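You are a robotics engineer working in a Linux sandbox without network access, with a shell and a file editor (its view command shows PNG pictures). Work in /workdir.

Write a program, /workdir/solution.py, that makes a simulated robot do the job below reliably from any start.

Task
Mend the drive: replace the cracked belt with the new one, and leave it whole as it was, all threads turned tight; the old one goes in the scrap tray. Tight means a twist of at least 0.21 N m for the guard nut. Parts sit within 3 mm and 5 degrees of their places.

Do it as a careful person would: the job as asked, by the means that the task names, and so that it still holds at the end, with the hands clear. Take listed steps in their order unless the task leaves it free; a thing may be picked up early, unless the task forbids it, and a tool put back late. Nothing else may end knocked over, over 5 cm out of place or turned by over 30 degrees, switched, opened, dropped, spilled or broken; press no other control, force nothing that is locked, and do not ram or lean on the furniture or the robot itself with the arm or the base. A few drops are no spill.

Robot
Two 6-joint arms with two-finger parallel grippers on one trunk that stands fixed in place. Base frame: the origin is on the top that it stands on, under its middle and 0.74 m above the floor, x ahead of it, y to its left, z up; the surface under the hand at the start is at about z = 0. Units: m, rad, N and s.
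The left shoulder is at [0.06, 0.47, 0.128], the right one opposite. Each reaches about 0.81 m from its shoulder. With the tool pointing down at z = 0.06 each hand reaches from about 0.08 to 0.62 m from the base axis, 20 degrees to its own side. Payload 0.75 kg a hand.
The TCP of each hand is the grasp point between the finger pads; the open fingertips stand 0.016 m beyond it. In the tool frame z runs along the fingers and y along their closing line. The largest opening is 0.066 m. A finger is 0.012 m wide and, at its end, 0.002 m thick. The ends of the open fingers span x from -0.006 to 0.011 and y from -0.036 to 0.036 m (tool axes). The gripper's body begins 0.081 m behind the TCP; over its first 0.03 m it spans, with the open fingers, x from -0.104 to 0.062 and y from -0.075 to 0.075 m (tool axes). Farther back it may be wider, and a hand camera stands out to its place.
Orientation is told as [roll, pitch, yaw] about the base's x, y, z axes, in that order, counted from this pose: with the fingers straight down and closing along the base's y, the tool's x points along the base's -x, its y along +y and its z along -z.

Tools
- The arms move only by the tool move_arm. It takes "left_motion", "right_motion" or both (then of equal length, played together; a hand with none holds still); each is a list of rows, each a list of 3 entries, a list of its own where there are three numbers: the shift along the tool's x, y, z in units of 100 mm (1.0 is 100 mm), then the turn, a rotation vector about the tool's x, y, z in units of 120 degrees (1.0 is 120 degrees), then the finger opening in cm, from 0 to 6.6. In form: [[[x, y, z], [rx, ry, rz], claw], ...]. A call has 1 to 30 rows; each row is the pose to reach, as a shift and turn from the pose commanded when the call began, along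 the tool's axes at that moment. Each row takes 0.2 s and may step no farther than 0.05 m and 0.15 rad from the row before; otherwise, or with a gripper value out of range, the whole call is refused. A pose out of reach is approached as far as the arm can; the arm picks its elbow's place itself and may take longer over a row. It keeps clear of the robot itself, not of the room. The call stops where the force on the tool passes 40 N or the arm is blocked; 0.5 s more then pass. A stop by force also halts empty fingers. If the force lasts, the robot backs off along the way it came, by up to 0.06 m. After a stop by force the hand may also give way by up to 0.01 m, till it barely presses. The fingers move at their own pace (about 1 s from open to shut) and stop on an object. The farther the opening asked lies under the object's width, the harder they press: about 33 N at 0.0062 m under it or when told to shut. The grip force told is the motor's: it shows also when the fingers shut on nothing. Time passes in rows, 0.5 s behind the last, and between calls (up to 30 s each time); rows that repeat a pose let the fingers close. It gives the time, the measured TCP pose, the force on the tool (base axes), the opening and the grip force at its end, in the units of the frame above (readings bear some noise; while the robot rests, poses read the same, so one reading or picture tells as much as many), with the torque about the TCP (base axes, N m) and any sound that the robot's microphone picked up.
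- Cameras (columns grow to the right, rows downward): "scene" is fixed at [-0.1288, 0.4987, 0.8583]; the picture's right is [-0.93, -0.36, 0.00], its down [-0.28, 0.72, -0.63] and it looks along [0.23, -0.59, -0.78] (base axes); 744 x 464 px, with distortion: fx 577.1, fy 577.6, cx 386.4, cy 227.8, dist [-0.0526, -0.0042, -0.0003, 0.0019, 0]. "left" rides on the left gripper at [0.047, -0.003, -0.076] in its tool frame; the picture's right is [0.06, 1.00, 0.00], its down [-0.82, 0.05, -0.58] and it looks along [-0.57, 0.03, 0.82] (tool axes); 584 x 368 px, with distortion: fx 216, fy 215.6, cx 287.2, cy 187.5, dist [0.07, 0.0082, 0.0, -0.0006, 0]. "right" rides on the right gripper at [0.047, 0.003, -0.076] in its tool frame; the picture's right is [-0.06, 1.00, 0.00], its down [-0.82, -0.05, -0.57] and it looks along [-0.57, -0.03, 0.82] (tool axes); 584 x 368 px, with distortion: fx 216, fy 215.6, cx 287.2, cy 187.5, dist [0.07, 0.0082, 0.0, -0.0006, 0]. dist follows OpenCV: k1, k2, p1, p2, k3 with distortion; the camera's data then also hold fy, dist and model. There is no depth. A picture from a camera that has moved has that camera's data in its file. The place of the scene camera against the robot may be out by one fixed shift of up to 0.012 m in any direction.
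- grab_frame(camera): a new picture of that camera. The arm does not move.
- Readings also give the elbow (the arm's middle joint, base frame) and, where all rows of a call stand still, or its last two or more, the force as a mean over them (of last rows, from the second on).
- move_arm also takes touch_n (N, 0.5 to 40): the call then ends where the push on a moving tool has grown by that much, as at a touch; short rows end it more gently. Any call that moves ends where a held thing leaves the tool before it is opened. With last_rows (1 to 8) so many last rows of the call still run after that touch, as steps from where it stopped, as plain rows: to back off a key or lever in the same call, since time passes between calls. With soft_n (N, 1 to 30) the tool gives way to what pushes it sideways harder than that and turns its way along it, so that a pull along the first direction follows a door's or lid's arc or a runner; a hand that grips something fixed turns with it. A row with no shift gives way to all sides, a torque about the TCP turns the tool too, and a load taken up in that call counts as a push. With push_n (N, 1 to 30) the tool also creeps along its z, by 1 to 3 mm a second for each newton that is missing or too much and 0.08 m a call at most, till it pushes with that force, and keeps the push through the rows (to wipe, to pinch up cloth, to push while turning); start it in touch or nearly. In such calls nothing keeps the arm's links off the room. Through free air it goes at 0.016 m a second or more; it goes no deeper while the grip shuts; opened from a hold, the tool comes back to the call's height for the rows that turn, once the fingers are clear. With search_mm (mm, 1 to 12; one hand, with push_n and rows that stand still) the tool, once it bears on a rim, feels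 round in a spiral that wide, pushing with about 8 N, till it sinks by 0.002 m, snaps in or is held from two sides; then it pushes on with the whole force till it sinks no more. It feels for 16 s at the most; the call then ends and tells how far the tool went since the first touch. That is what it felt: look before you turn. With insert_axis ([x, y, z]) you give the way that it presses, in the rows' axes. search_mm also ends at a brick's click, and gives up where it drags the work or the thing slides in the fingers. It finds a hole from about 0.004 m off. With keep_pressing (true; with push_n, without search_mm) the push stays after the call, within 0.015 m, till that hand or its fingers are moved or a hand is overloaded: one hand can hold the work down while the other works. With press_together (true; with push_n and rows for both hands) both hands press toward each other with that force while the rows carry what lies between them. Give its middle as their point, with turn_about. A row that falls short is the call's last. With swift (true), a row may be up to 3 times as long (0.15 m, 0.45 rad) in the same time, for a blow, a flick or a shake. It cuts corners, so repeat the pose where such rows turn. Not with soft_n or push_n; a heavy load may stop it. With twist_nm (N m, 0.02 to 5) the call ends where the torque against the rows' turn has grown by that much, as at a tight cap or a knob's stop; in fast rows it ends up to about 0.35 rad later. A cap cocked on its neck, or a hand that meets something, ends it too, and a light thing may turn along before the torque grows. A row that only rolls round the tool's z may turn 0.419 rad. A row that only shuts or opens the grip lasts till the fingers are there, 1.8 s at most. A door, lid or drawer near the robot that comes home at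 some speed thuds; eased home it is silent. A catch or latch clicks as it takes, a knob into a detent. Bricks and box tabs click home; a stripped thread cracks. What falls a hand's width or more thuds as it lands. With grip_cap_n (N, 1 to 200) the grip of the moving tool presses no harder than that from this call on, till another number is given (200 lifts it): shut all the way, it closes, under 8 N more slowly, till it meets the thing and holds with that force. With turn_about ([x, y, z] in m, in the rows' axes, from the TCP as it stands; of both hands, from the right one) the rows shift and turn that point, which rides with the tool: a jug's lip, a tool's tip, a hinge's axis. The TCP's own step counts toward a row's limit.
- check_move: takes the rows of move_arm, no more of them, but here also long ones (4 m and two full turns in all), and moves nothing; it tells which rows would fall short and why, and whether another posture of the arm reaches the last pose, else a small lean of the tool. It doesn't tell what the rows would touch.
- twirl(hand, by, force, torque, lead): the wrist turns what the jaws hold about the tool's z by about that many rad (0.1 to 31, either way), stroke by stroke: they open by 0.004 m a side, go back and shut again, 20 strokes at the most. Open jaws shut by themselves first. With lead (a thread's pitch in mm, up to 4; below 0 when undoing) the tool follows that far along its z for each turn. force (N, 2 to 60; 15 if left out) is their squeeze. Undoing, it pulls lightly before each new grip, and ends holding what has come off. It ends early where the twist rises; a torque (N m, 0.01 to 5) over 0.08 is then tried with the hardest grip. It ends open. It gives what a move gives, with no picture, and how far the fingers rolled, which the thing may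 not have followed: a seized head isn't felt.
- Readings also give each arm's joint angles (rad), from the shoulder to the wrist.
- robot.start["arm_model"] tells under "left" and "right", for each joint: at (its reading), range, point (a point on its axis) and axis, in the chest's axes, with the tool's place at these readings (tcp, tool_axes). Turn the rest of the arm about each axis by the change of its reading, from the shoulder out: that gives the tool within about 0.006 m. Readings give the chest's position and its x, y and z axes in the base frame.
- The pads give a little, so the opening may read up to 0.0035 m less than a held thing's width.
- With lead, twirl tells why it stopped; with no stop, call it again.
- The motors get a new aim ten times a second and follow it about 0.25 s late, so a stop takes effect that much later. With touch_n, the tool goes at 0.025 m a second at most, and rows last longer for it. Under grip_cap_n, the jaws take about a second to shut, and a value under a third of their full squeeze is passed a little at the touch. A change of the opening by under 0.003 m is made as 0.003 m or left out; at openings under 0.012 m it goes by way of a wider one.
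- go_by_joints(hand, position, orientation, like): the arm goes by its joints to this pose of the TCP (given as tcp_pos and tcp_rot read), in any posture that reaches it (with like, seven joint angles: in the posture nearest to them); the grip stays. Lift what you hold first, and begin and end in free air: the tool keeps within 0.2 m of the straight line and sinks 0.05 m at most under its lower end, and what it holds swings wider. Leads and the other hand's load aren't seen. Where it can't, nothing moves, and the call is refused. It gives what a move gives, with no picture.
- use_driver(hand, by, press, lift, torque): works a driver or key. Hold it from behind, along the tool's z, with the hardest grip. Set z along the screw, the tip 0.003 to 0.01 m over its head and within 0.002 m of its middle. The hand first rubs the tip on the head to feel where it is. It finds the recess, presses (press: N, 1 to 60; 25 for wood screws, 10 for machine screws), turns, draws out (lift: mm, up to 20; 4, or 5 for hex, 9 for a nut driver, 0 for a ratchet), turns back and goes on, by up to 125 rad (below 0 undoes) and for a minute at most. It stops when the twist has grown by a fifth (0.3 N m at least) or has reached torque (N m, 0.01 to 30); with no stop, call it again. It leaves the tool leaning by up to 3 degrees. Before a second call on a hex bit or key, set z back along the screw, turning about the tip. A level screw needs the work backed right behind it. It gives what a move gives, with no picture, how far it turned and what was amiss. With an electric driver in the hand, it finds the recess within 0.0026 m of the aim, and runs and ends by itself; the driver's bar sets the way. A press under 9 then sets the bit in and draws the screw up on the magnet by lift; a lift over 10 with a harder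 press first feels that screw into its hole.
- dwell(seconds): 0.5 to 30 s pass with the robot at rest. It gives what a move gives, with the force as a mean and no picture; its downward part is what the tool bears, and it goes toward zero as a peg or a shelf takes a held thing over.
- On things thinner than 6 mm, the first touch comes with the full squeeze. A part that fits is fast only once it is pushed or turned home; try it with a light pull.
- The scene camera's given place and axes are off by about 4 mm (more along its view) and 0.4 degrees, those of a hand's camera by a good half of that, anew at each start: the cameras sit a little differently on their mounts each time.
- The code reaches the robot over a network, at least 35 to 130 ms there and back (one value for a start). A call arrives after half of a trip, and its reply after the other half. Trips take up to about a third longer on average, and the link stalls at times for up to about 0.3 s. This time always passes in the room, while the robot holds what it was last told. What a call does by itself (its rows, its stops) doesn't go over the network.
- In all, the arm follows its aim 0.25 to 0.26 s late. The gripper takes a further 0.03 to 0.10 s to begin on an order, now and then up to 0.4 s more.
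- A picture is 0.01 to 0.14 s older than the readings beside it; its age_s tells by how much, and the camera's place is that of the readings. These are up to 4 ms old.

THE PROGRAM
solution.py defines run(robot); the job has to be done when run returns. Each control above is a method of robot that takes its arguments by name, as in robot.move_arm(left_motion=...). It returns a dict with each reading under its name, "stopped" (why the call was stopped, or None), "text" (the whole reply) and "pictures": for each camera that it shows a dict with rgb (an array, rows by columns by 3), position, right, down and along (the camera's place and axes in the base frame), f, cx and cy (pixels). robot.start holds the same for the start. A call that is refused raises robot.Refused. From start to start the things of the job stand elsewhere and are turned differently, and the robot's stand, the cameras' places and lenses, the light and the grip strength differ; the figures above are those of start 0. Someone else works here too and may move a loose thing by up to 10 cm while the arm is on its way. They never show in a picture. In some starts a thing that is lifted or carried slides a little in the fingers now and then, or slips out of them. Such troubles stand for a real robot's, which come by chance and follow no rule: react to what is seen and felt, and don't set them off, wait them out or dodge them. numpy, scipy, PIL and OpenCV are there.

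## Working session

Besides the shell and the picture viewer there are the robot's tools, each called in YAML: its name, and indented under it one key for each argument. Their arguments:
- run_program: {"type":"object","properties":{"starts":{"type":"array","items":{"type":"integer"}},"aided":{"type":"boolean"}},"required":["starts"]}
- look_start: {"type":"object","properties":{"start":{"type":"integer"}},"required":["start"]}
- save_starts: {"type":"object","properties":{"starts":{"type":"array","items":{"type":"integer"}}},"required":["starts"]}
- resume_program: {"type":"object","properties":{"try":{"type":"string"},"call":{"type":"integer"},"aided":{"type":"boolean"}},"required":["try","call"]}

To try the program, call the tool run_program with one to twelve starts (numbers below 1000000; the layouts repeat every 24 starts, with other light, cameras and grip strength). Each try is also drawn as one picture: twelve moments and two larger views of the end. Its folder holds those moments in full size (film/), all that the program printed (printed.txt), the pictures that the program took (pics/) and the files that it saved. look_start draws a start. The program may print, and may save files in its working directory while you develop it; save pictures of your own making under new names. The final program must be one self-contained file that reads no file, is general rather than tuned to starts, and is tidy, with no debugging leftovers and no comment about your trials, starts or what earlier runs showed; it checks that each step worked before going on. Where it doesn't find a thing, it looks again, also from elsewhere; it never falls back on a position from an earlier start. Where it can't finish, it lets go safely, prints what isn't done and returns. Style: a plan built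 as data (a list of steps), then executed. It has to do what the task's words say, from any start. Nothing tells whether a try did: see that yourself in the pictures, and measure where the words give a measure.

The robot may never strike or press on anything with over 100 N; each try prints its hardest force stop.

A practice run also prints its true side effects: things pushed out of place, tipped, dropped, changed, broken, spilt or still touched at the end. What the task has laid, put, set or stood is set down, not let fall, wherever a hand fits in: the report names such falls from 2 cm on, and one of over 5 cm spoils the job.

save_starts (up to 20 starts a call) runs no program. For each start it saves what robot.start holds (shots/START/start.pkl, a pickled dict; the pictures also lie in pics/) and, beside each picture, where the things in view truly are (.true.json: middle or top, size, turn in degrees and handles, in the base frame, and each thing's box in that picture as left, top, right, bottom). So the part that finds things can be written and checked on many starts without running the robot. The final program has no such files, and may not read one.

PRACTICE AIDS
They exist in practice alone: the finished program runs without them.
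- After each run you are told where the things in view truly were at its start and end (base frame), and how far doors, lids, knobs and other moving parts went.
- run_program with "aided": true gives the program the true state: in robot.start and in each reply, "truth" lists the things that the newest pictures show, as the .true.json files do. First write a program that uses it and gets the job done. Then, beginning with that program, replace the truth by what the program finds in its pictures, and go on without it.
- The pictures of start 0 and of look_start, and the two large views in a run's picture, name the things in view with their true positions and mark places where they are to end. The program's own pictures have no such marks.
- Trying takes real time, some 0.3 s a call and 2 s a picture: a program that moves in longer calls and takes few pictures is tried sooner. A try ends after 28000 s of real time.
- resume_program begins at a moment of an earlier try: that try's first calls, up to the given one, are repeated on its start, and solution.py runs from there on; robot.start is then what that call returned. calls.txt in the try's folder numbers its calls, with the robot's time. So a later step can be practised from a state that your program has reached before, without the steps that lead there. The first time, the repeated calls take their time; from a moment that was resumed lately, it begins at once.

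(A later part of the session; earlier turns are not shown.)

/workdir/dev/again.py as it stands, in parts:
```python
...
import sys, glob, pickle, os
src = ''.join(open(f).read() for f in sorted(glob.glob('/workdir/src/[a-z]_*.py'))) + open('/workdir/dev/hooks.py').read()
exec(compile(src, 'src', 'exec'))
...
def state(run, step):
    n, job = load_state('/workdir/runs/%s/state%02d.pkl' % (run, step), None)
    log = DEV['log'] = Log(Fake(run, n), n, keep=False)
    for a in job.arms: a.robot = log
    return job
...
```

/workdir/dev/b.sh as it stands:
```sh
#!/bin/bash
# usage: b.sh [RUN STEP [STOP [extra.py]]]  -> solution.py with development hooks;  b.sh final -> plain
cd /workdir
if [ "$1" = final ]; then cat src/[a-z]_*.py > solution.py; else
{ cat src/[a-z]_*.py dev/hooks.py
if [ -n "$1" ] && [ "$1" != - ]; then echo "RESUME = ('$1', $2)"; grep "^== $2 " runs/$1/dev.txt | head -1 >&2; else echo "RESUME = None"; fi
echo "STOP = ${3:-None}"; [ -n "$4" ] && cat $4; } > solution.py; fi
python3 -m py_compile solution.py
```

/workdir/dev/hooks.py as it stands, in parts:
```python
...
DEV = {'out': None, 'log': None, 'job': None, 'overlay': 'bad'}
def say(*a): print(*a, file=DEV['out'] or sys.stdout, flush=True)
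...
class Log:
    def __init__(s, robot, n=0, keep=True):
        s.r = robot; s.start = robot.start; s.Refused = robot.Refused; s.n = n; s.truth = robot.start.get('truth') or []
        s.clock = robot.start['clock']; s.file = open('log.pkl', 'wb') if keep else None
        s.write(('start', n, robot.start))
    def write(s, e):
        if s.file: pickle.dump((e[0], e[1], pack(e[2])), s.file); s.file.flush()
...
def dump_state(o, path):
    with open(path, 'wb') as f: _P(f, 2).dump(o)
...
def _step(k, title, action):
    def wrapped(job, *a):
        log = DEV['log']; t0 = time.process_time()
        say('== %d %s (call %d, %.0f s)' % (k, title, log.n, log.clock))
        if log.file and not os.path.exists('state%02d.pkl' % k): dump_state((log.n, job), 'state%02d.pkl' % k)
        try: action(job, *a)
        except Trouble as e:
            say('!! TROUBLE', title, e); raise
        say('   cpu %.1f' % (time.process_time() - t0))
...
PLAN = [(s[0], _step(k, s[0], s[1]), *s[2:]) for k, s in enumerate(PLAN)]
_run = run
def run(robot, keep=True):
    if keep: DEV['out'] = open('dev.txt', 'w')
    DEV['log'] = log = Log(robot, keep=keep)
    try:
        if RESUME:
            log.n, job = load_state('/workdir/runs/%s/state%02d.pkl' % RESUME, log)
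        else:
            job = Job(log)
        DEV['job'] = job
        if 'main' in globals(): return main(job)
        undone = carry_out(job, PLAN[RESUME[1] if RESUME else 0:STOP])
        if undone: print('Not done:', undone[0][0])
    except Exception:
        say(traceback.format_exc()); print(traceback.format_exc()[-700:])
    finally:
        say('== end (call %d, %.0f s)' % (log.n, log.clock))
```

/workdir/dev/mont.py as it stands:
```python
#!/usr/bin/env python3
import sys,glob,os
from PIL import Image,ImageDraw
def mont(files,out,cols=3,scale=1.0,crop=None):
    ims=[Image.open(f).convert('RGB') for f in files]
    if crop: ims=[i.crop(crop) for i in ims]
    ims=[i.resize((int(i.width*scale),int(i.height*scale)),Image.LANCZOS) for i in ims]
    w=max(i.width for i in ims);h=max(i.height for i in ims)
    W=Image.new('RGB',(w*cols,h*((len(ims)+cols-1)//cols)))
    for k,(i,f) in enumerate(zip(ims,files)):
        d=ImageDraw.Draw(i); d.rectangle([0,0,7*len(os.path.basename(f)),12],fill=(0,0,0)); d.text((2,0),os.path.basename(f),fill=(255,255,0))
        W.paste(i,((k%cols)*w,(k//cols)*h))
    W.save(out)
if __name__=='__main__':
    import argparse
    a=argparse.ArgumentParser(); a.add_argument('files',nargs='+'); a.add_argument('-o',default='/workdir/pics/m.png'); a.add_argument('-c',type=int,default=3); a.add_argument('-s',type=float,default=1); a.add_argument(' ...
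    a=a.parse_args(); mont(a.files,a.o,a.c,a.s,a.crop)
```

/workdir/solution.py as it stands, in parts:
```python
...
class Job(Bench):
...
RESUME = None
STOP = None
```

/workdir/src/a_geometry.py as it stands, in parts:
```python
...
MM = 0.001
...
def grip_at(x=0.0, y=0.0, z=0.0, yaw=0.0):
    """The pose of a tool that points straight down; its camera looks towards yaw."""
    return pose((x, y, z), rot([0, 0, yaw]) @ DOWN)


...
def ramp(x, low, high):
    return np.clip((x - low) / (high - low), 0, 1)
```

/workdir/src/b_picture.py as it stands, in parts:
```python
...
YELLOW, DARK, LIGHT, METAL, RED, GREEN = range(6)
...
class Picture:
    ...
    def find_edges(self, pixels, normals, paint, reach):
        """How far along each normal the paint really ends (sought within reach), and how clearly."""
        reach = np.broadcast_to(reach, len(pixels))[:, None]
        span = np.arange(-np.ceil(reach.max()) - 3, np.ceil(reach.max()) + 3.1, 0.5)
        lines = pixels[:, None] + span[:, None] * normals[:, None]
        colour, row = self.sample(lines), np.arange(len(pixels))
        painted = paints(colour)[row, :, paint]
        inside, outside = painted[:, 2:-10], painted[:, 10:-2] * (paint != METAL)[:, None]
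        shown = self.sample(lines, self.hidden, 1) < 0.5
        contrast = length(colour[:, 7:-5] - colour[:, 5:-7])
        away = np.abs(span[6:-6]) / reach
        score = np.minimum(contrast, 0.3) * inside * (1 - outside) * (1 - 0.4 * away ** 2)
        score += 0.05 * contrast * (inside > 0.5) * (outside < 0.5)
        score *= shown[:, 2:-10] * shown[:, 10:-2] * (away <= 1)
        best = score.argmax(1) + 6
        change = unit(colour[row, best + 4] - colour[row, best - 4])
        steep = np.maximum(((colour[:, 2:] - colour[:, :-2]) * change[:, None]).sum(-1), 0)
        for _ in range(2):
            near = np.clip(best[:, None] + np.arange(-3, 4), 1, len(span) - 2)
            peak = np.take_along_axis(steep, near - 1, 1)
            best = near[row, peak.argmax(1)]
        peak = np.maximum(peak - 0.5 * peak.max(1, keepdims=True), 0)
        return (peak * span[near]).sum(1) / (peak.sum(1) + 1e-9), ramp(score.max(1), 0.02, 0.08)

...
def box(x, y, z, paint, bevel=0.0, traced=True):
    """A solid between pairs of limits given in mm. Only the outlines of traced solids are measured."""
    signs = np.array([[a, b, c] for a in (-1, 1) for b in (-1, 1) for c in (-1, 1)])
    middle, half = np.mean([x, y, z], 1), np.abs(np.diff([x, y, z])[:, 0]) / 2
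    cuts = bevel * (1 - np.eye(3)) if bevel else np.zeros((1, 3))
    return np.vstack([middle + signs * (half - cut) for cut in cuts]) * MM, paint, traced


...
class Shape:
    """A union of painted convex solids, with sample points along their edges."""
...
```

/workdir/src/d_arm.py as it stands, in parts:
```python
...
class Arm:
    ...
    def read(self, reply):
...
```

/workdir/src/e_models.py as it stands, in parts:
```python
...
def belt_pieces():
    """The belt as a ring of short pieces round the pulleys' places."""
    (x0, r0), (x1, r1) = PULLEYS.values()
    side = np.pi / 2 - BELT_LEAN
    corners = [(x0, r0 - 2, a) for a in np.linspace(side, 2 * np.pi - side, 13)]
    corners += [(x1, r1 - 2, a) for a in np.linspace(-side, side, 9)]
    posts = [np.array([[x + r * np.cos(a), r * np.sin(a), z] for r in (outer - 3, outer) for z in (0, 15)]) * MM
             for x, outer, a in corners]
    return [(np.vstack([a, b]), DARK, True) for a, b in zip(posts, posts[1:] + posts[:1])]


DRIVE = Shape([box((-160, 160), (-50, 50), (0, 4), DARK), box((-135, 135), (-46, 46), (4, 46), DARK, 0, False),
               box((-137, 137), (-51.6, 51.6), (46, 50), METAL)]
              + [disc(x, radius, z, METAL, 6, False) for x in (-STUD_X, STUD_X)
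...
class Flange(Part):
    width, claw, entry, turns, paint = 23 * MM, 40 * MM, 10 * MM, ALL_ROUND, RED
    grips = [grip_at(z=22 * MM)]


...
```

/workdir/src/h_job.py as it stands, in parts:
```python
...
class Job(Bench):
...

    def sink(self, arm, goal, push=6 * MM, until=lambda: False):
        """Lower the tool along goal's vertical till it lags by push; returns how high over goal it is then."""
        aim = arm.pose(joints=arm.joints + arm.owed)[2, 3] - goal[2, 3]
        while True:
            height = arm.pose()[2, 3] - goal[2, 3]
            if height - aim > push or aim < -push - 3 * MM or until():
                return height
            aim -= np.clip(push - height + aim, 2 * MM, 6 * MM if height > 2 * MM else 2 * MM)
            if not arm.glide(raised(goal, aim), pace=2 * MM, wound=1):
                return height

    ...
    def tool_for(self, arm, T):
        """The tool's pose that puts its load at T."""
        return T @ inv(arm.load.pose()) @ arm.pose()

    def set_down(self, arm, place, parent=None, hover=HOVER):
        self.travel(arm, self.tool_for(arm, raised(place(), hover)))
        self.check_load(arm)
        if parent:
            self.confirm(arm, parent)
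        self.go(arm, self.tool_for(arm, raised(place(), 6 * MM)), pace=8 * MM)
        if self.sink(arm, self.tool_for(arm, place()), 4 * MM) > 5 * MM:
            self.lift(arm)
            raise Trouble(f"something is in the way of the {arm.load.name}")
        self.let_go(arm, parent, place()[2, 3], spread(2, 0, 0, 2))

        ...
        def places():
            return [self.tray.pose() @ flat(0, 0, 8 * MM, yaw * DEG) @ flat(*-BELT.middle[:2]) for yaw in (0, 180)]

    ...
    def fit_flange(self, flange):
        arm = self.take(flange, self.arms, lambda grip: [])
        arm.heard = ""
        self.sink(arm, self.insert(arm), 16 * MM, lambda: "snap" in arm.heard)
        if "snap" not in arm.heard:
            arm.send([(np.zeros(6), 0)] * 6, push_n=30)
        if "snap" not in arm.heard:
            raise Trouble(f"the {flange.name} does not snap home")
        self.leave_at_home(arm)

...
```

```bash
cd /workdir && ls runs/019_start0/*.jpg runs/019_start2/*.jpg | tr '\n' ' '; python3 dev/mont.py runs/019_start0/fit0235_1.jpg runs/019_start0/fit0179_1.jpg -c 1 -s 1; grep -n "==\|TROUBLE\|BAD\|!!" runs/019_start2/dev.txt | cut -c1-170
```

```text
runs/019_start0/fit0013_2.jpg runs/019_start0/fit0013_3.jpg runs/019_start0/fit0154_1.jpg runs/019_start0/fit0176_1.jpg runs/019_start0/fit0179_1.jpg runs/019_start0/fit0183_1.jpg runs/019_start0/fit0222_1.jpg runs/019_start0/fit0223_1.jpg runs/019_start0/fit0235_1.jpg runs/019_start0/fit0236_1.jpg runs/019_start0/fit0244_1.jpg runs/019_start0/fit0245_1.jpg runs/019_start0/fit0253_1.jpg runs/019_start0/fit0254_1.jpg runs/019_start2/fit0006_1.jpg runs/019_start2/fit0018_1.jpg runs/019_start2/fit0175_1.jpg runs/019_start2/fit0178_1.jpg runs/019_start2/fit0200_1.jpg runs/019_start2/fit0201_1.jpg runs/019_start2/fit0206_1.jpg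 runs/019_start2/fit0207_1.jpg runs/019_start2/fit0227_1.jpg runs/019_start2/fit0229_1.jpg runs/019_start2/fit0233_1.jpg runs/019_start2/fit0234_1.jpg runs/019_start2/fit0237_1.jpg runs/019_start2/fit0243_1.jpg runs/019_start2/fit0244_1.jpg runs/019_start2/fit0247_1.jpg runs/019_start2/fit0254_1.jpg runs/019_start2/fit0255_1.jpg runs/019_start2/fit0258_1.jpg runs/019_start2/fit0263_1.jpg runs/019_start2/fit0264_1.jpg 1:== 0 look over the table (call 0, 0 s)
5:    fit 6.1 l rough guard 303/0.98, drive 135/0.63, first nut 46/1.00, second nut 60/1.00 BAD
27:    fit 18.1 l drive 274/0.42, guard 377/0.98, first nut 0/0.00, second nut 92/1.00 BAD
56:== 1 take off the first nut (call 36, 111 s)
113:== 2 take off the second nut (call 83, 219 s)
171:== 3 take off the guard (call 131, 321 s)
199:== 4 look at the pulleys (call 151, 351 s)
204:== 5 take off the large flange (call 153, 356 s)
214:  .160 368s take>lift r rows 8 [ 175.  -150.2  116.5] F [-0.1, 0.7, -3.6] Tz 0.0 gap 22.4 !! heard: pop
232:== 6 take off the small flange (call 173, 388 s)
234:    fit 175.1 r small flange 236/0.97, drive 7/0.86, cracked belt 403/0.68 BAD
240:    fit 178.1 r small flange 226/0.94, drive 7/0.86, cracked belt 419/0.62 BAD
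244:  .180 401s take>lift r rows 8 [174.8 -38.4 115.1] F [0.4, 1.7, -2.5] Tz 0.0 gap 23.0 !! heard: pop
263:== 7 put the cracked belt in the scrap tray (call 194, 423 s)
271:    fit 200.1 l cracked belt 632/0.68, drive 7/0.95 BAD
273:    fit 201.1 l rough cracked belt 648/0.66, drive 7/0.59 BAD
275:!! TROUBLE put the cracked belt in the scrap tray the cracked belt is not where it was
276:== 7 put the cracked belt in the scrap tray (call 201, 438 s)
283:    fit 206.1 l cracked belt 668/0.67, drive 7/0.65 BAD
285:    fit 207.1 l rough cracked belt 668/0.67, drive 7/0.67 BAD
287:!! TROUBLE put the cracked belt in the scrap tray the cracked belt is not where it was
288:== 7 put the cracked belt in the scrap tray (call 207, 446 s)
314:    fit 227.1 l cracked belt 740/0.96, drive 23/0.08 BAD
318:== 8 fit the new belt (call 227, 477 s)
320:    fit 229.1 l new belt 761/0.92, drive 117/0.58 BAD
327:    fit 233.1 l new belt 776/0.68, drive 112/0.96 BAD
329:    fit 234.1 l rough new belt 781/0.67, drive 112/0.96 BAD
331:!! TROUBLE fit the new belt the new belt is not where it was
332:== 8 fit the new belt (call 235, 488 s)
334:    fit 237.1 l new belt 414/1.00, drive 114/0.63 BAD
344:    fit 243.1 l new belt 785/0.66, drive 110/0.96 BAD
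346:    fit 244.1 l rough new belt 807/0.68, drive 110/0.96 BAD
348:!! TROUBLE fit the new belt the new belt is not where it was
349:== 8 fit the new belt (call 245, 508 s)
351:    fit 247.1 l new belt 418/1.00, drive 114/0.65 BAD
362:    fit 254.1 l new belt 800/0.65, drive 111/0.95 BAD
364:    fit 255.1 l rough new belt 800/0.65, drive 111/0.95 BAD
366:!! TROUBLE fit the new belt the new belt is not where it was
367:== 8 fit the new belt (call 256, 529 s)
369:    fit 258.1 l new belt 410/1.00, drive 113/0.68 BAD
378:    fit 263.1 l new belt 808/0.69, drive 110/0.96 BAD
380:    fit 264.1 l rough new belt 808/0.67, drive 110/0.96 BAD
382:!! TROUBLE fit the new belt the new belt is not where it was
383:== end (call 265, 547 s)
```

View /workdir/pics/m.png

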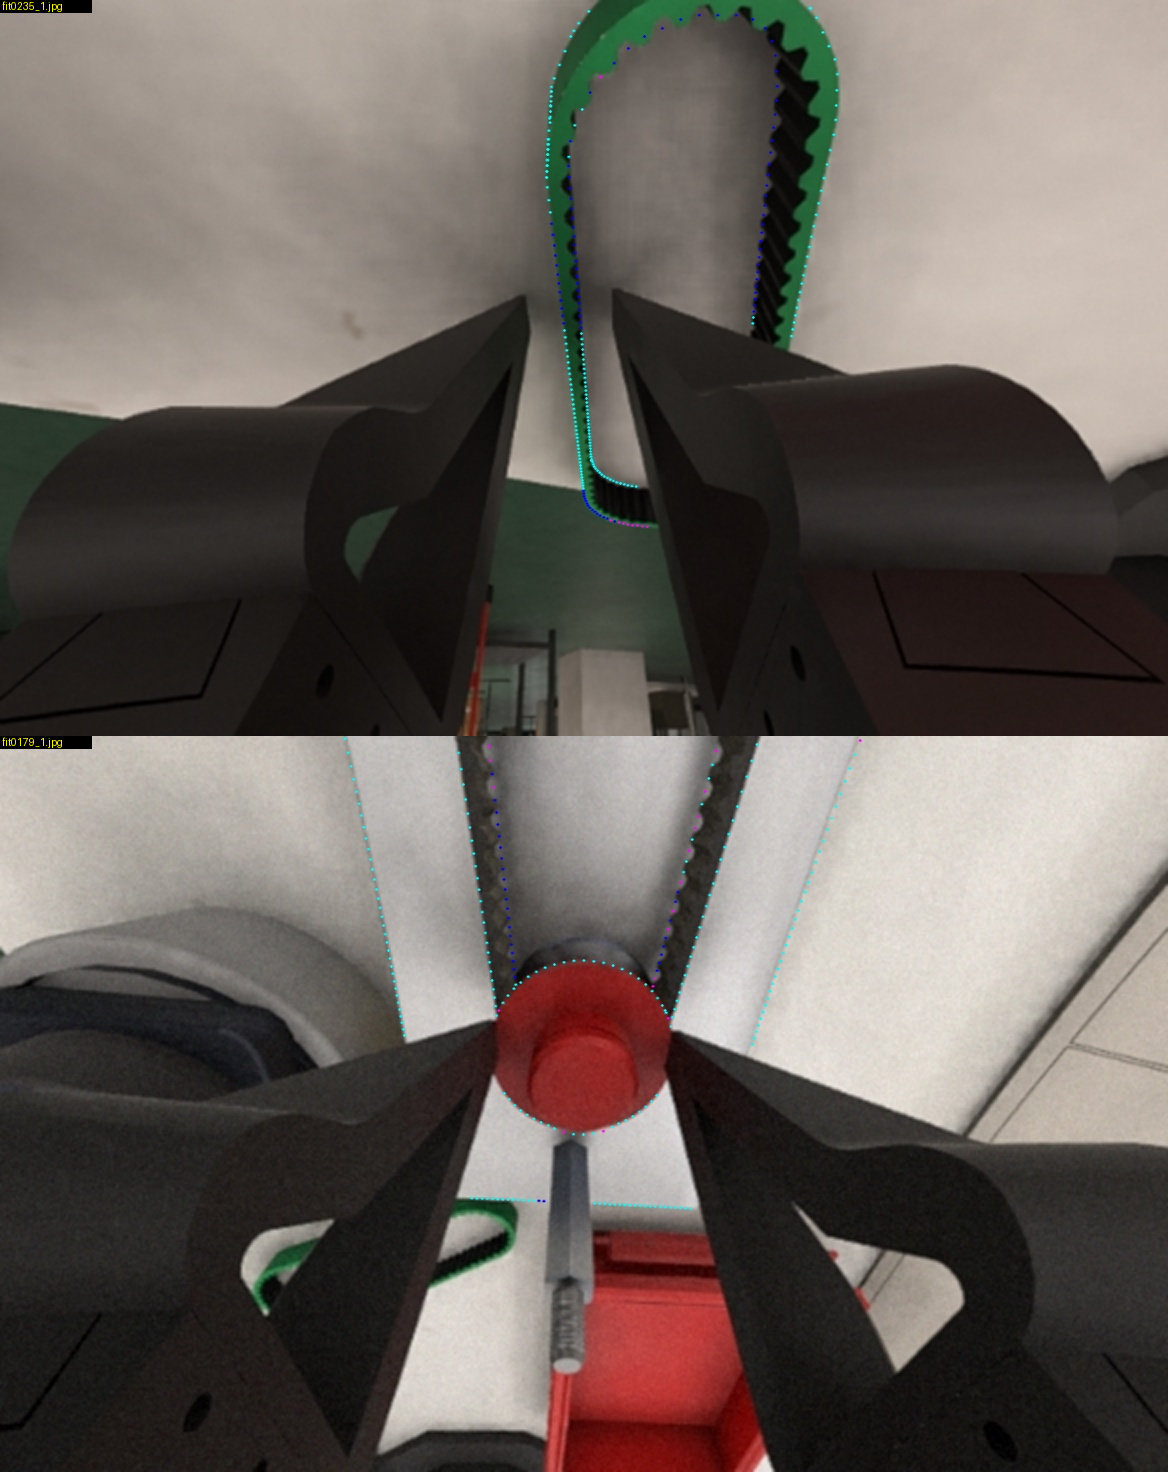

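```bash
cd /workdir && python3 dev/mont.py runs/019_start2/fit0018_1.jpg runs/019_start2/fit0237_1.jpg runs/019_start2/fit0200_1.jpg runs/019_start2/fit0006_1.jpg -c 2 -s 0.7
```

```text
(no output)
```

View /workdir/pics/m.png

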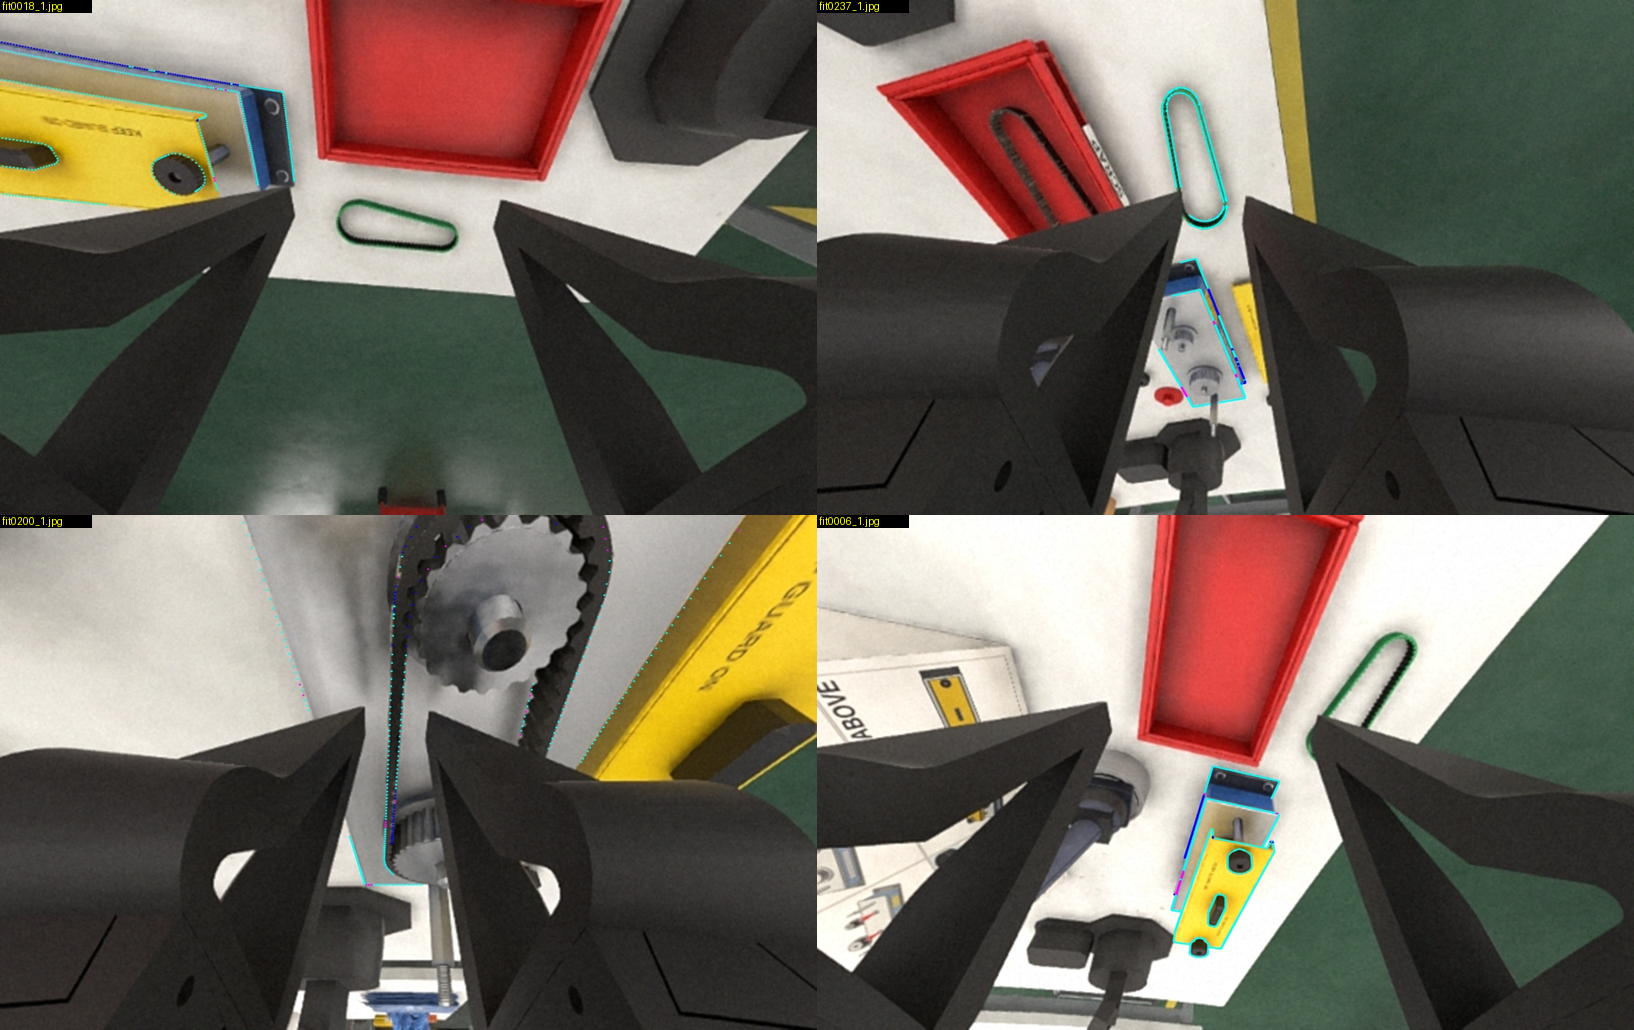

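```bash
cd /workdir && python3 - <<'E'
def sub(p, a, b):
    s=open(p).read(); assert a in s, a; open(p,'w').write(s.replace(a,b))
B='/workdir/src/b_picture.py'; M='/workdir/src/e_models.py'; H='/workdir/src/h_job.py'
sub(B,'''        inside, outside = painted[:, 2:-10], painted[:, 10:-2] * (paint != METAL)[:, None]
''','''        inside, outside = painted[:, 2:-10], painted[:, 10:-2] * (paint != METAL)[:, None]
        grey = colour.mean(-1) + 0.02
        outside *= 1 - 0.5 * (paint == DARK)[:, None] * ramp(grey[:, 10:-2] / grey[:, 2:-10], 1.4, 2.2)
''')
sub(M,'''    """The belt as a ring of short pieces round the pulleys' places."""''','''    """The belt as a ring of short pieces round the pulleys' places; its toothed inside is not traced."""''')
sub(M,'''    posts = [np.array([[x + r * np.cos(a), r * np.sin(a), z] for r in (outer - 3, outer) for z in (0, 15)]) * MM
             for x, outer, a in corners]
    return [(np.vstack([a, b]), DARK, True) for a, b in zip(posts, posts[1:] + posts[:1])]
''','''    pieces = []
    for thickness, traced in ((0.5, True), (3.5, False)):
        posts = [np.array([[x + r * np.cos(a), r * np.sin(a), z] for r in (outer - thickness, outer) for z in (0, 15)])
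                 for x, outer, a in corners]
        pieces += [(np.vstack([a, b]) * MM, DARK, traced) for a, b in zip(posts, posts[1:] + posts[:1])]
    return pieces
''')
sub(M,'''DRIVE = Shape([box((-160, 160), (-50, 50), (0, 4), DARK), box((-135, 135), (-46, 46), (4, 46), DARK, 0, False),
''','''DRIVE = Shape([box((-160, -135), (-50, 50), (0, 4), DARK), box((135, 160), (-50, 50), (0, 4), DARK),
               box((-135, 135), (-50, 50), (0, 4), DARK, 0, False), box((-135, 135), (-46, 46), (4, 46), DARK, 0, False),
''')
sub(M,"grips = [grip_at(z=22 * MM)]","grips = [grip_at(z=23.5 * MM)]")
sub(H,"if self.sink(arm, self.tool_for(arm, place()), 4 * MM) > 5 * MM:","goal = self.tool_for(arm, place())\n        if self.sink(arm, goal, 4 * MM, lambda height: height < 3 * MM and arm.force[2] > 6) > 5 * MM:")
sub(H,"until=lambda: False","until=lambda height: False")
sub(H,"or until():","or until(height):")
sub(H,'lambda: "snap" in arm.heard','lambda height: "snap" in arm.heard')
E
python3 dev/again.py 019_start0 6 8 | grep -v "^  \.\|trim" | cut -c1-170;  python3 dev/again.py 019_start2 6 8 | grep -v "^  \.\|trim" | cut -c1-170
```

```text
Traceback (most recent call last):
  File "/workdir/dev/again.py", line 32, in <module>
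    job = state(sys.argv[1], step)
  File "/workdir/dev/again.py", line 24, in state
    log = DEV['log'] = Log(Fake(run, n), n, keep=False)
                       ~~~^^^^^^^^^^^^^^^^^^^^^^^^^^^^^
  File "src", line 1539, in __init__
KeyError: 'clock'
Traceback (most recent call last):
  File "/workdir/dev/again.py", line 32, in <module>
    job = state(sys.argv[1], step)
  File "/workdir/dev/again.py", line 24, in state
    log = DEV['log'] = Log(Fake(run, n), n, keep=False)
                       ~~~^^^^^^^^^^^^^^^^^^^^^^^^^^^^^
  File "src", line 1539, in __init__
KeyError: 'clock'
```

```bash
cd /workdir && sed -i "s/s.clock = robot.start\['clock'\]/s.clock = robot.start.get('clock', 0)/" dev/hooks.py; python3 dev/again.py 019_start0 6 9 2>&1 | grep -v "^  \.\|trim" | cut -c1-170;  python3 dev/again.py 019_start2 7 8 2>&1| grep -v "^  \.\|trim" | cut -c1-170;  python3 dev/again.py 019_start2 8 9 2>&1| grep -v "^  \.\|trim" | cut -c1-170; python3 dev/again.py 019_start0 8 9 2>&1 | grep -v "^  \.\|trim" | cut -c1-170;
```

```text
== 6 take off the small flange (call 174, 0 s)
    fit 176.1 l small flange 209/0.98, drive 7/0.80, cracked belt 235/1.00 
    look True arm [ 0.1  0.1 -0.2 -0.4  0.1  0. ] small flange err[-5.9 -0.2 -0. ] 0.0 tilt 0/0.0 off[ 0.4 -0.1 -0.  -0.   0.  -0. ]
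diverged move_arm at 179
== 7 put the cracked belt in the scrap tray (call 194, 0 s)
    fit 197.1 l cracked belt 376/0.98, drive 7/0.87 
    look True arm [ 0.4 -0.9  0.  -0.1  0.  -0. ] cracked belt err[ 0.6 -1.8 -0.4] -0.3 tilt 0/0.0 off[-0.  -0.1  0.1 -0.  -0.  -0. ]
    fit 200.1 l cracked belt 388/0.85, drive 7/0.98 
    look True arm [ 0.1 -0.2  0.3  0.1  0.  -0. ] cracked belt err[ 0.6 -1.8 -0.3] -0.3 tilt 0/0.1 off[-0.  -0.1  0.2 -0.1 -0.  -0. ]
diverged move_arm at 201
== 8 fit the new belt (call 227, 0 s)
    fit 229.1 l new belt 411/0.99, drive 62/0.86 
    look True arm [-1.8  1.8 -0.9  0.1 -0.1 -0. ] new belt err[ 2.2  0.4 -0.5] -0.7 tilt 0/0.0
    fit 233.1 l new belt 419/0.96, drive 67/0.96 
    look True arm [-0.2  1.1  0.3 -0.3 -0.1  0.1] new belt err[ 2.3  0.3 -0.5] -0.6 tilt 0/0.0
diverged move_arm at 234
== 8 fit the new belt (call 220, 0 s)
    fit 222.1 r new belt 466/0.01, drive 0/0.00 BAD
    look False arm [-0.  -0.2  0.6 -0.2  0.   0.1] new belt err[13.7 59.5 -0.5] -1.4 tilt 0/0.0
    fit 223.1 r rough new belt 450/0.02, drive 0/0.00 BAD
    look False arm [-0. -0.  0. -0.  0.  0.] new belt err[13.7 59.5 -0.5] -1.4 tilt 0/0.0
!! TROUBLE fit the new belt the new belt is not where it was
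fit the new belt: the new belt is not where it was
== 8 fit the new belt (call 224, 482 s)
    fit 229.1 r new belt 283/1.00, drive 60/1.00 
    look True arm [-0.  -0.3 -0.2 -0.3  0.1  0.2] new belt err[-4.9  1.3 -0.5] 0.2 tilt 0/0.0
    fit 231.1 r new belt 398/0.98, drive 0/0.00 
    look True arm [ 1.3 -2.5 -0.7  0.1  0.4 -0.5] new belt err[-6.   2.1 -0.5] 0.0 tilt 0/0.0
diverged grab_frame at 234
```

```bash
cd /workdir && python3 - <<'E'
def sub(p, a, b):
    s=open(p).read(); assert a in s, a; open(p,'w').write(s.replace(a,b))
K='/workdir/dev/hooks.py'
sub(K,"'/workdir/runs/%s/state%02d.pkl' % RESUME","'/workdir/runs/%s/state%s.pkl' % RESUME")
sub(K,"PLAN[RESUME[1] if RESUME else 0:STOP]","PLAN[int(RESUME[1][:2]) if RESUME else 0:STOP]")
sub(K,"        log = DEV['log']; t0 = time.process_time()\n","        log = DEV['log']; t0 = time.process_time(); DEV['step'] = k\n")
sub(K,"_run = run\n","""_take = Job.take
def _taken(self, *a):
    r = _take(self, *a); name = 'state%02dt.pkl' % DEV['step']
    if DEV['log'].file and not os.path.exists(name):
        dump_state((DEV['log'].n, self), name); say('== %02dt taken (call %d)' % (DEV['step'], DEV['log'].n))
    return r
Job.take = _taken
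""")
sub(K,"say('== %d %s (call","say('== %02d %s (call")
sub('/workdir/dev/b.sh',"""('$1', $2)\"""","""('$1', '$2')\"""")
sub('/workdir/dev/again.py',"state%02d.pkl' % (run, step)","state%s.pkl' % (run, step)")
sub('/workdir/dev/again.py',"""    step = int(sys.argv[2]) if len(sys.argv) > 2 else 0
    job = state(sys.argv[1], step)
""","""    job = state(sys.argv[1], sys.argv[2]); step = int(sys.argv[2][:2])
""")
E
dev/b.sh 019_start0 08; tail -2 solution.py
```

```text
RESUME = ('019_start0', '08')
STOP = None
```

resume_program:
  try: "019_start0"
  call: 220
  aided: true

```text
start 0: the program ran to its end; ended at 1011 s after 324 calls; force stops 0; side effects: none; picture: runs/020_start0/film.png
truly, at the start (base frame, m): new belt middle [0.023, -0.132, 0.008], turned 31.0 degrees; belt guard middle [0.12, 0.1, 0.11], turned -90.0 degrees; guard nut middle [0.12, 0.212, 0.117], turned -90.0 degrees; guard nut middle [0.12, -0.012, 0.117], turned -90.0 degrees; scrap tray top [0.195, -0.22, 0.008], turned 90.0 degrees; leaflet middle [0.397, 0.025, 0.133], turned -89.0 degrees; scrap tray middle [0.195, -0.22, 0.023], turned -90.0 degrees
truly, at the end (base frame, m): belt guard middle [0.12, 0.1, 0.11], turned -90.0 degrees; guard nut middle [0.12, 0.212, 0.117], turned 79.0 degrees; guard nut middle [0.12, -0.012, 0.117], turned 19.0 degrees; cracked belt middle [0.196, -0.219, 0.016], turned -90.0 degrees; scrap tray top [0.195, -0.219, 0.008], turned 90.0 degrees; scrap tray middle [0.195, -0.219, 0.023], turned -90.0 degrees; roll of belting middle [0.62, -0.48, 0.02], turned 90.0 degrees
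fit the new belt: the new belt is not where it was
```

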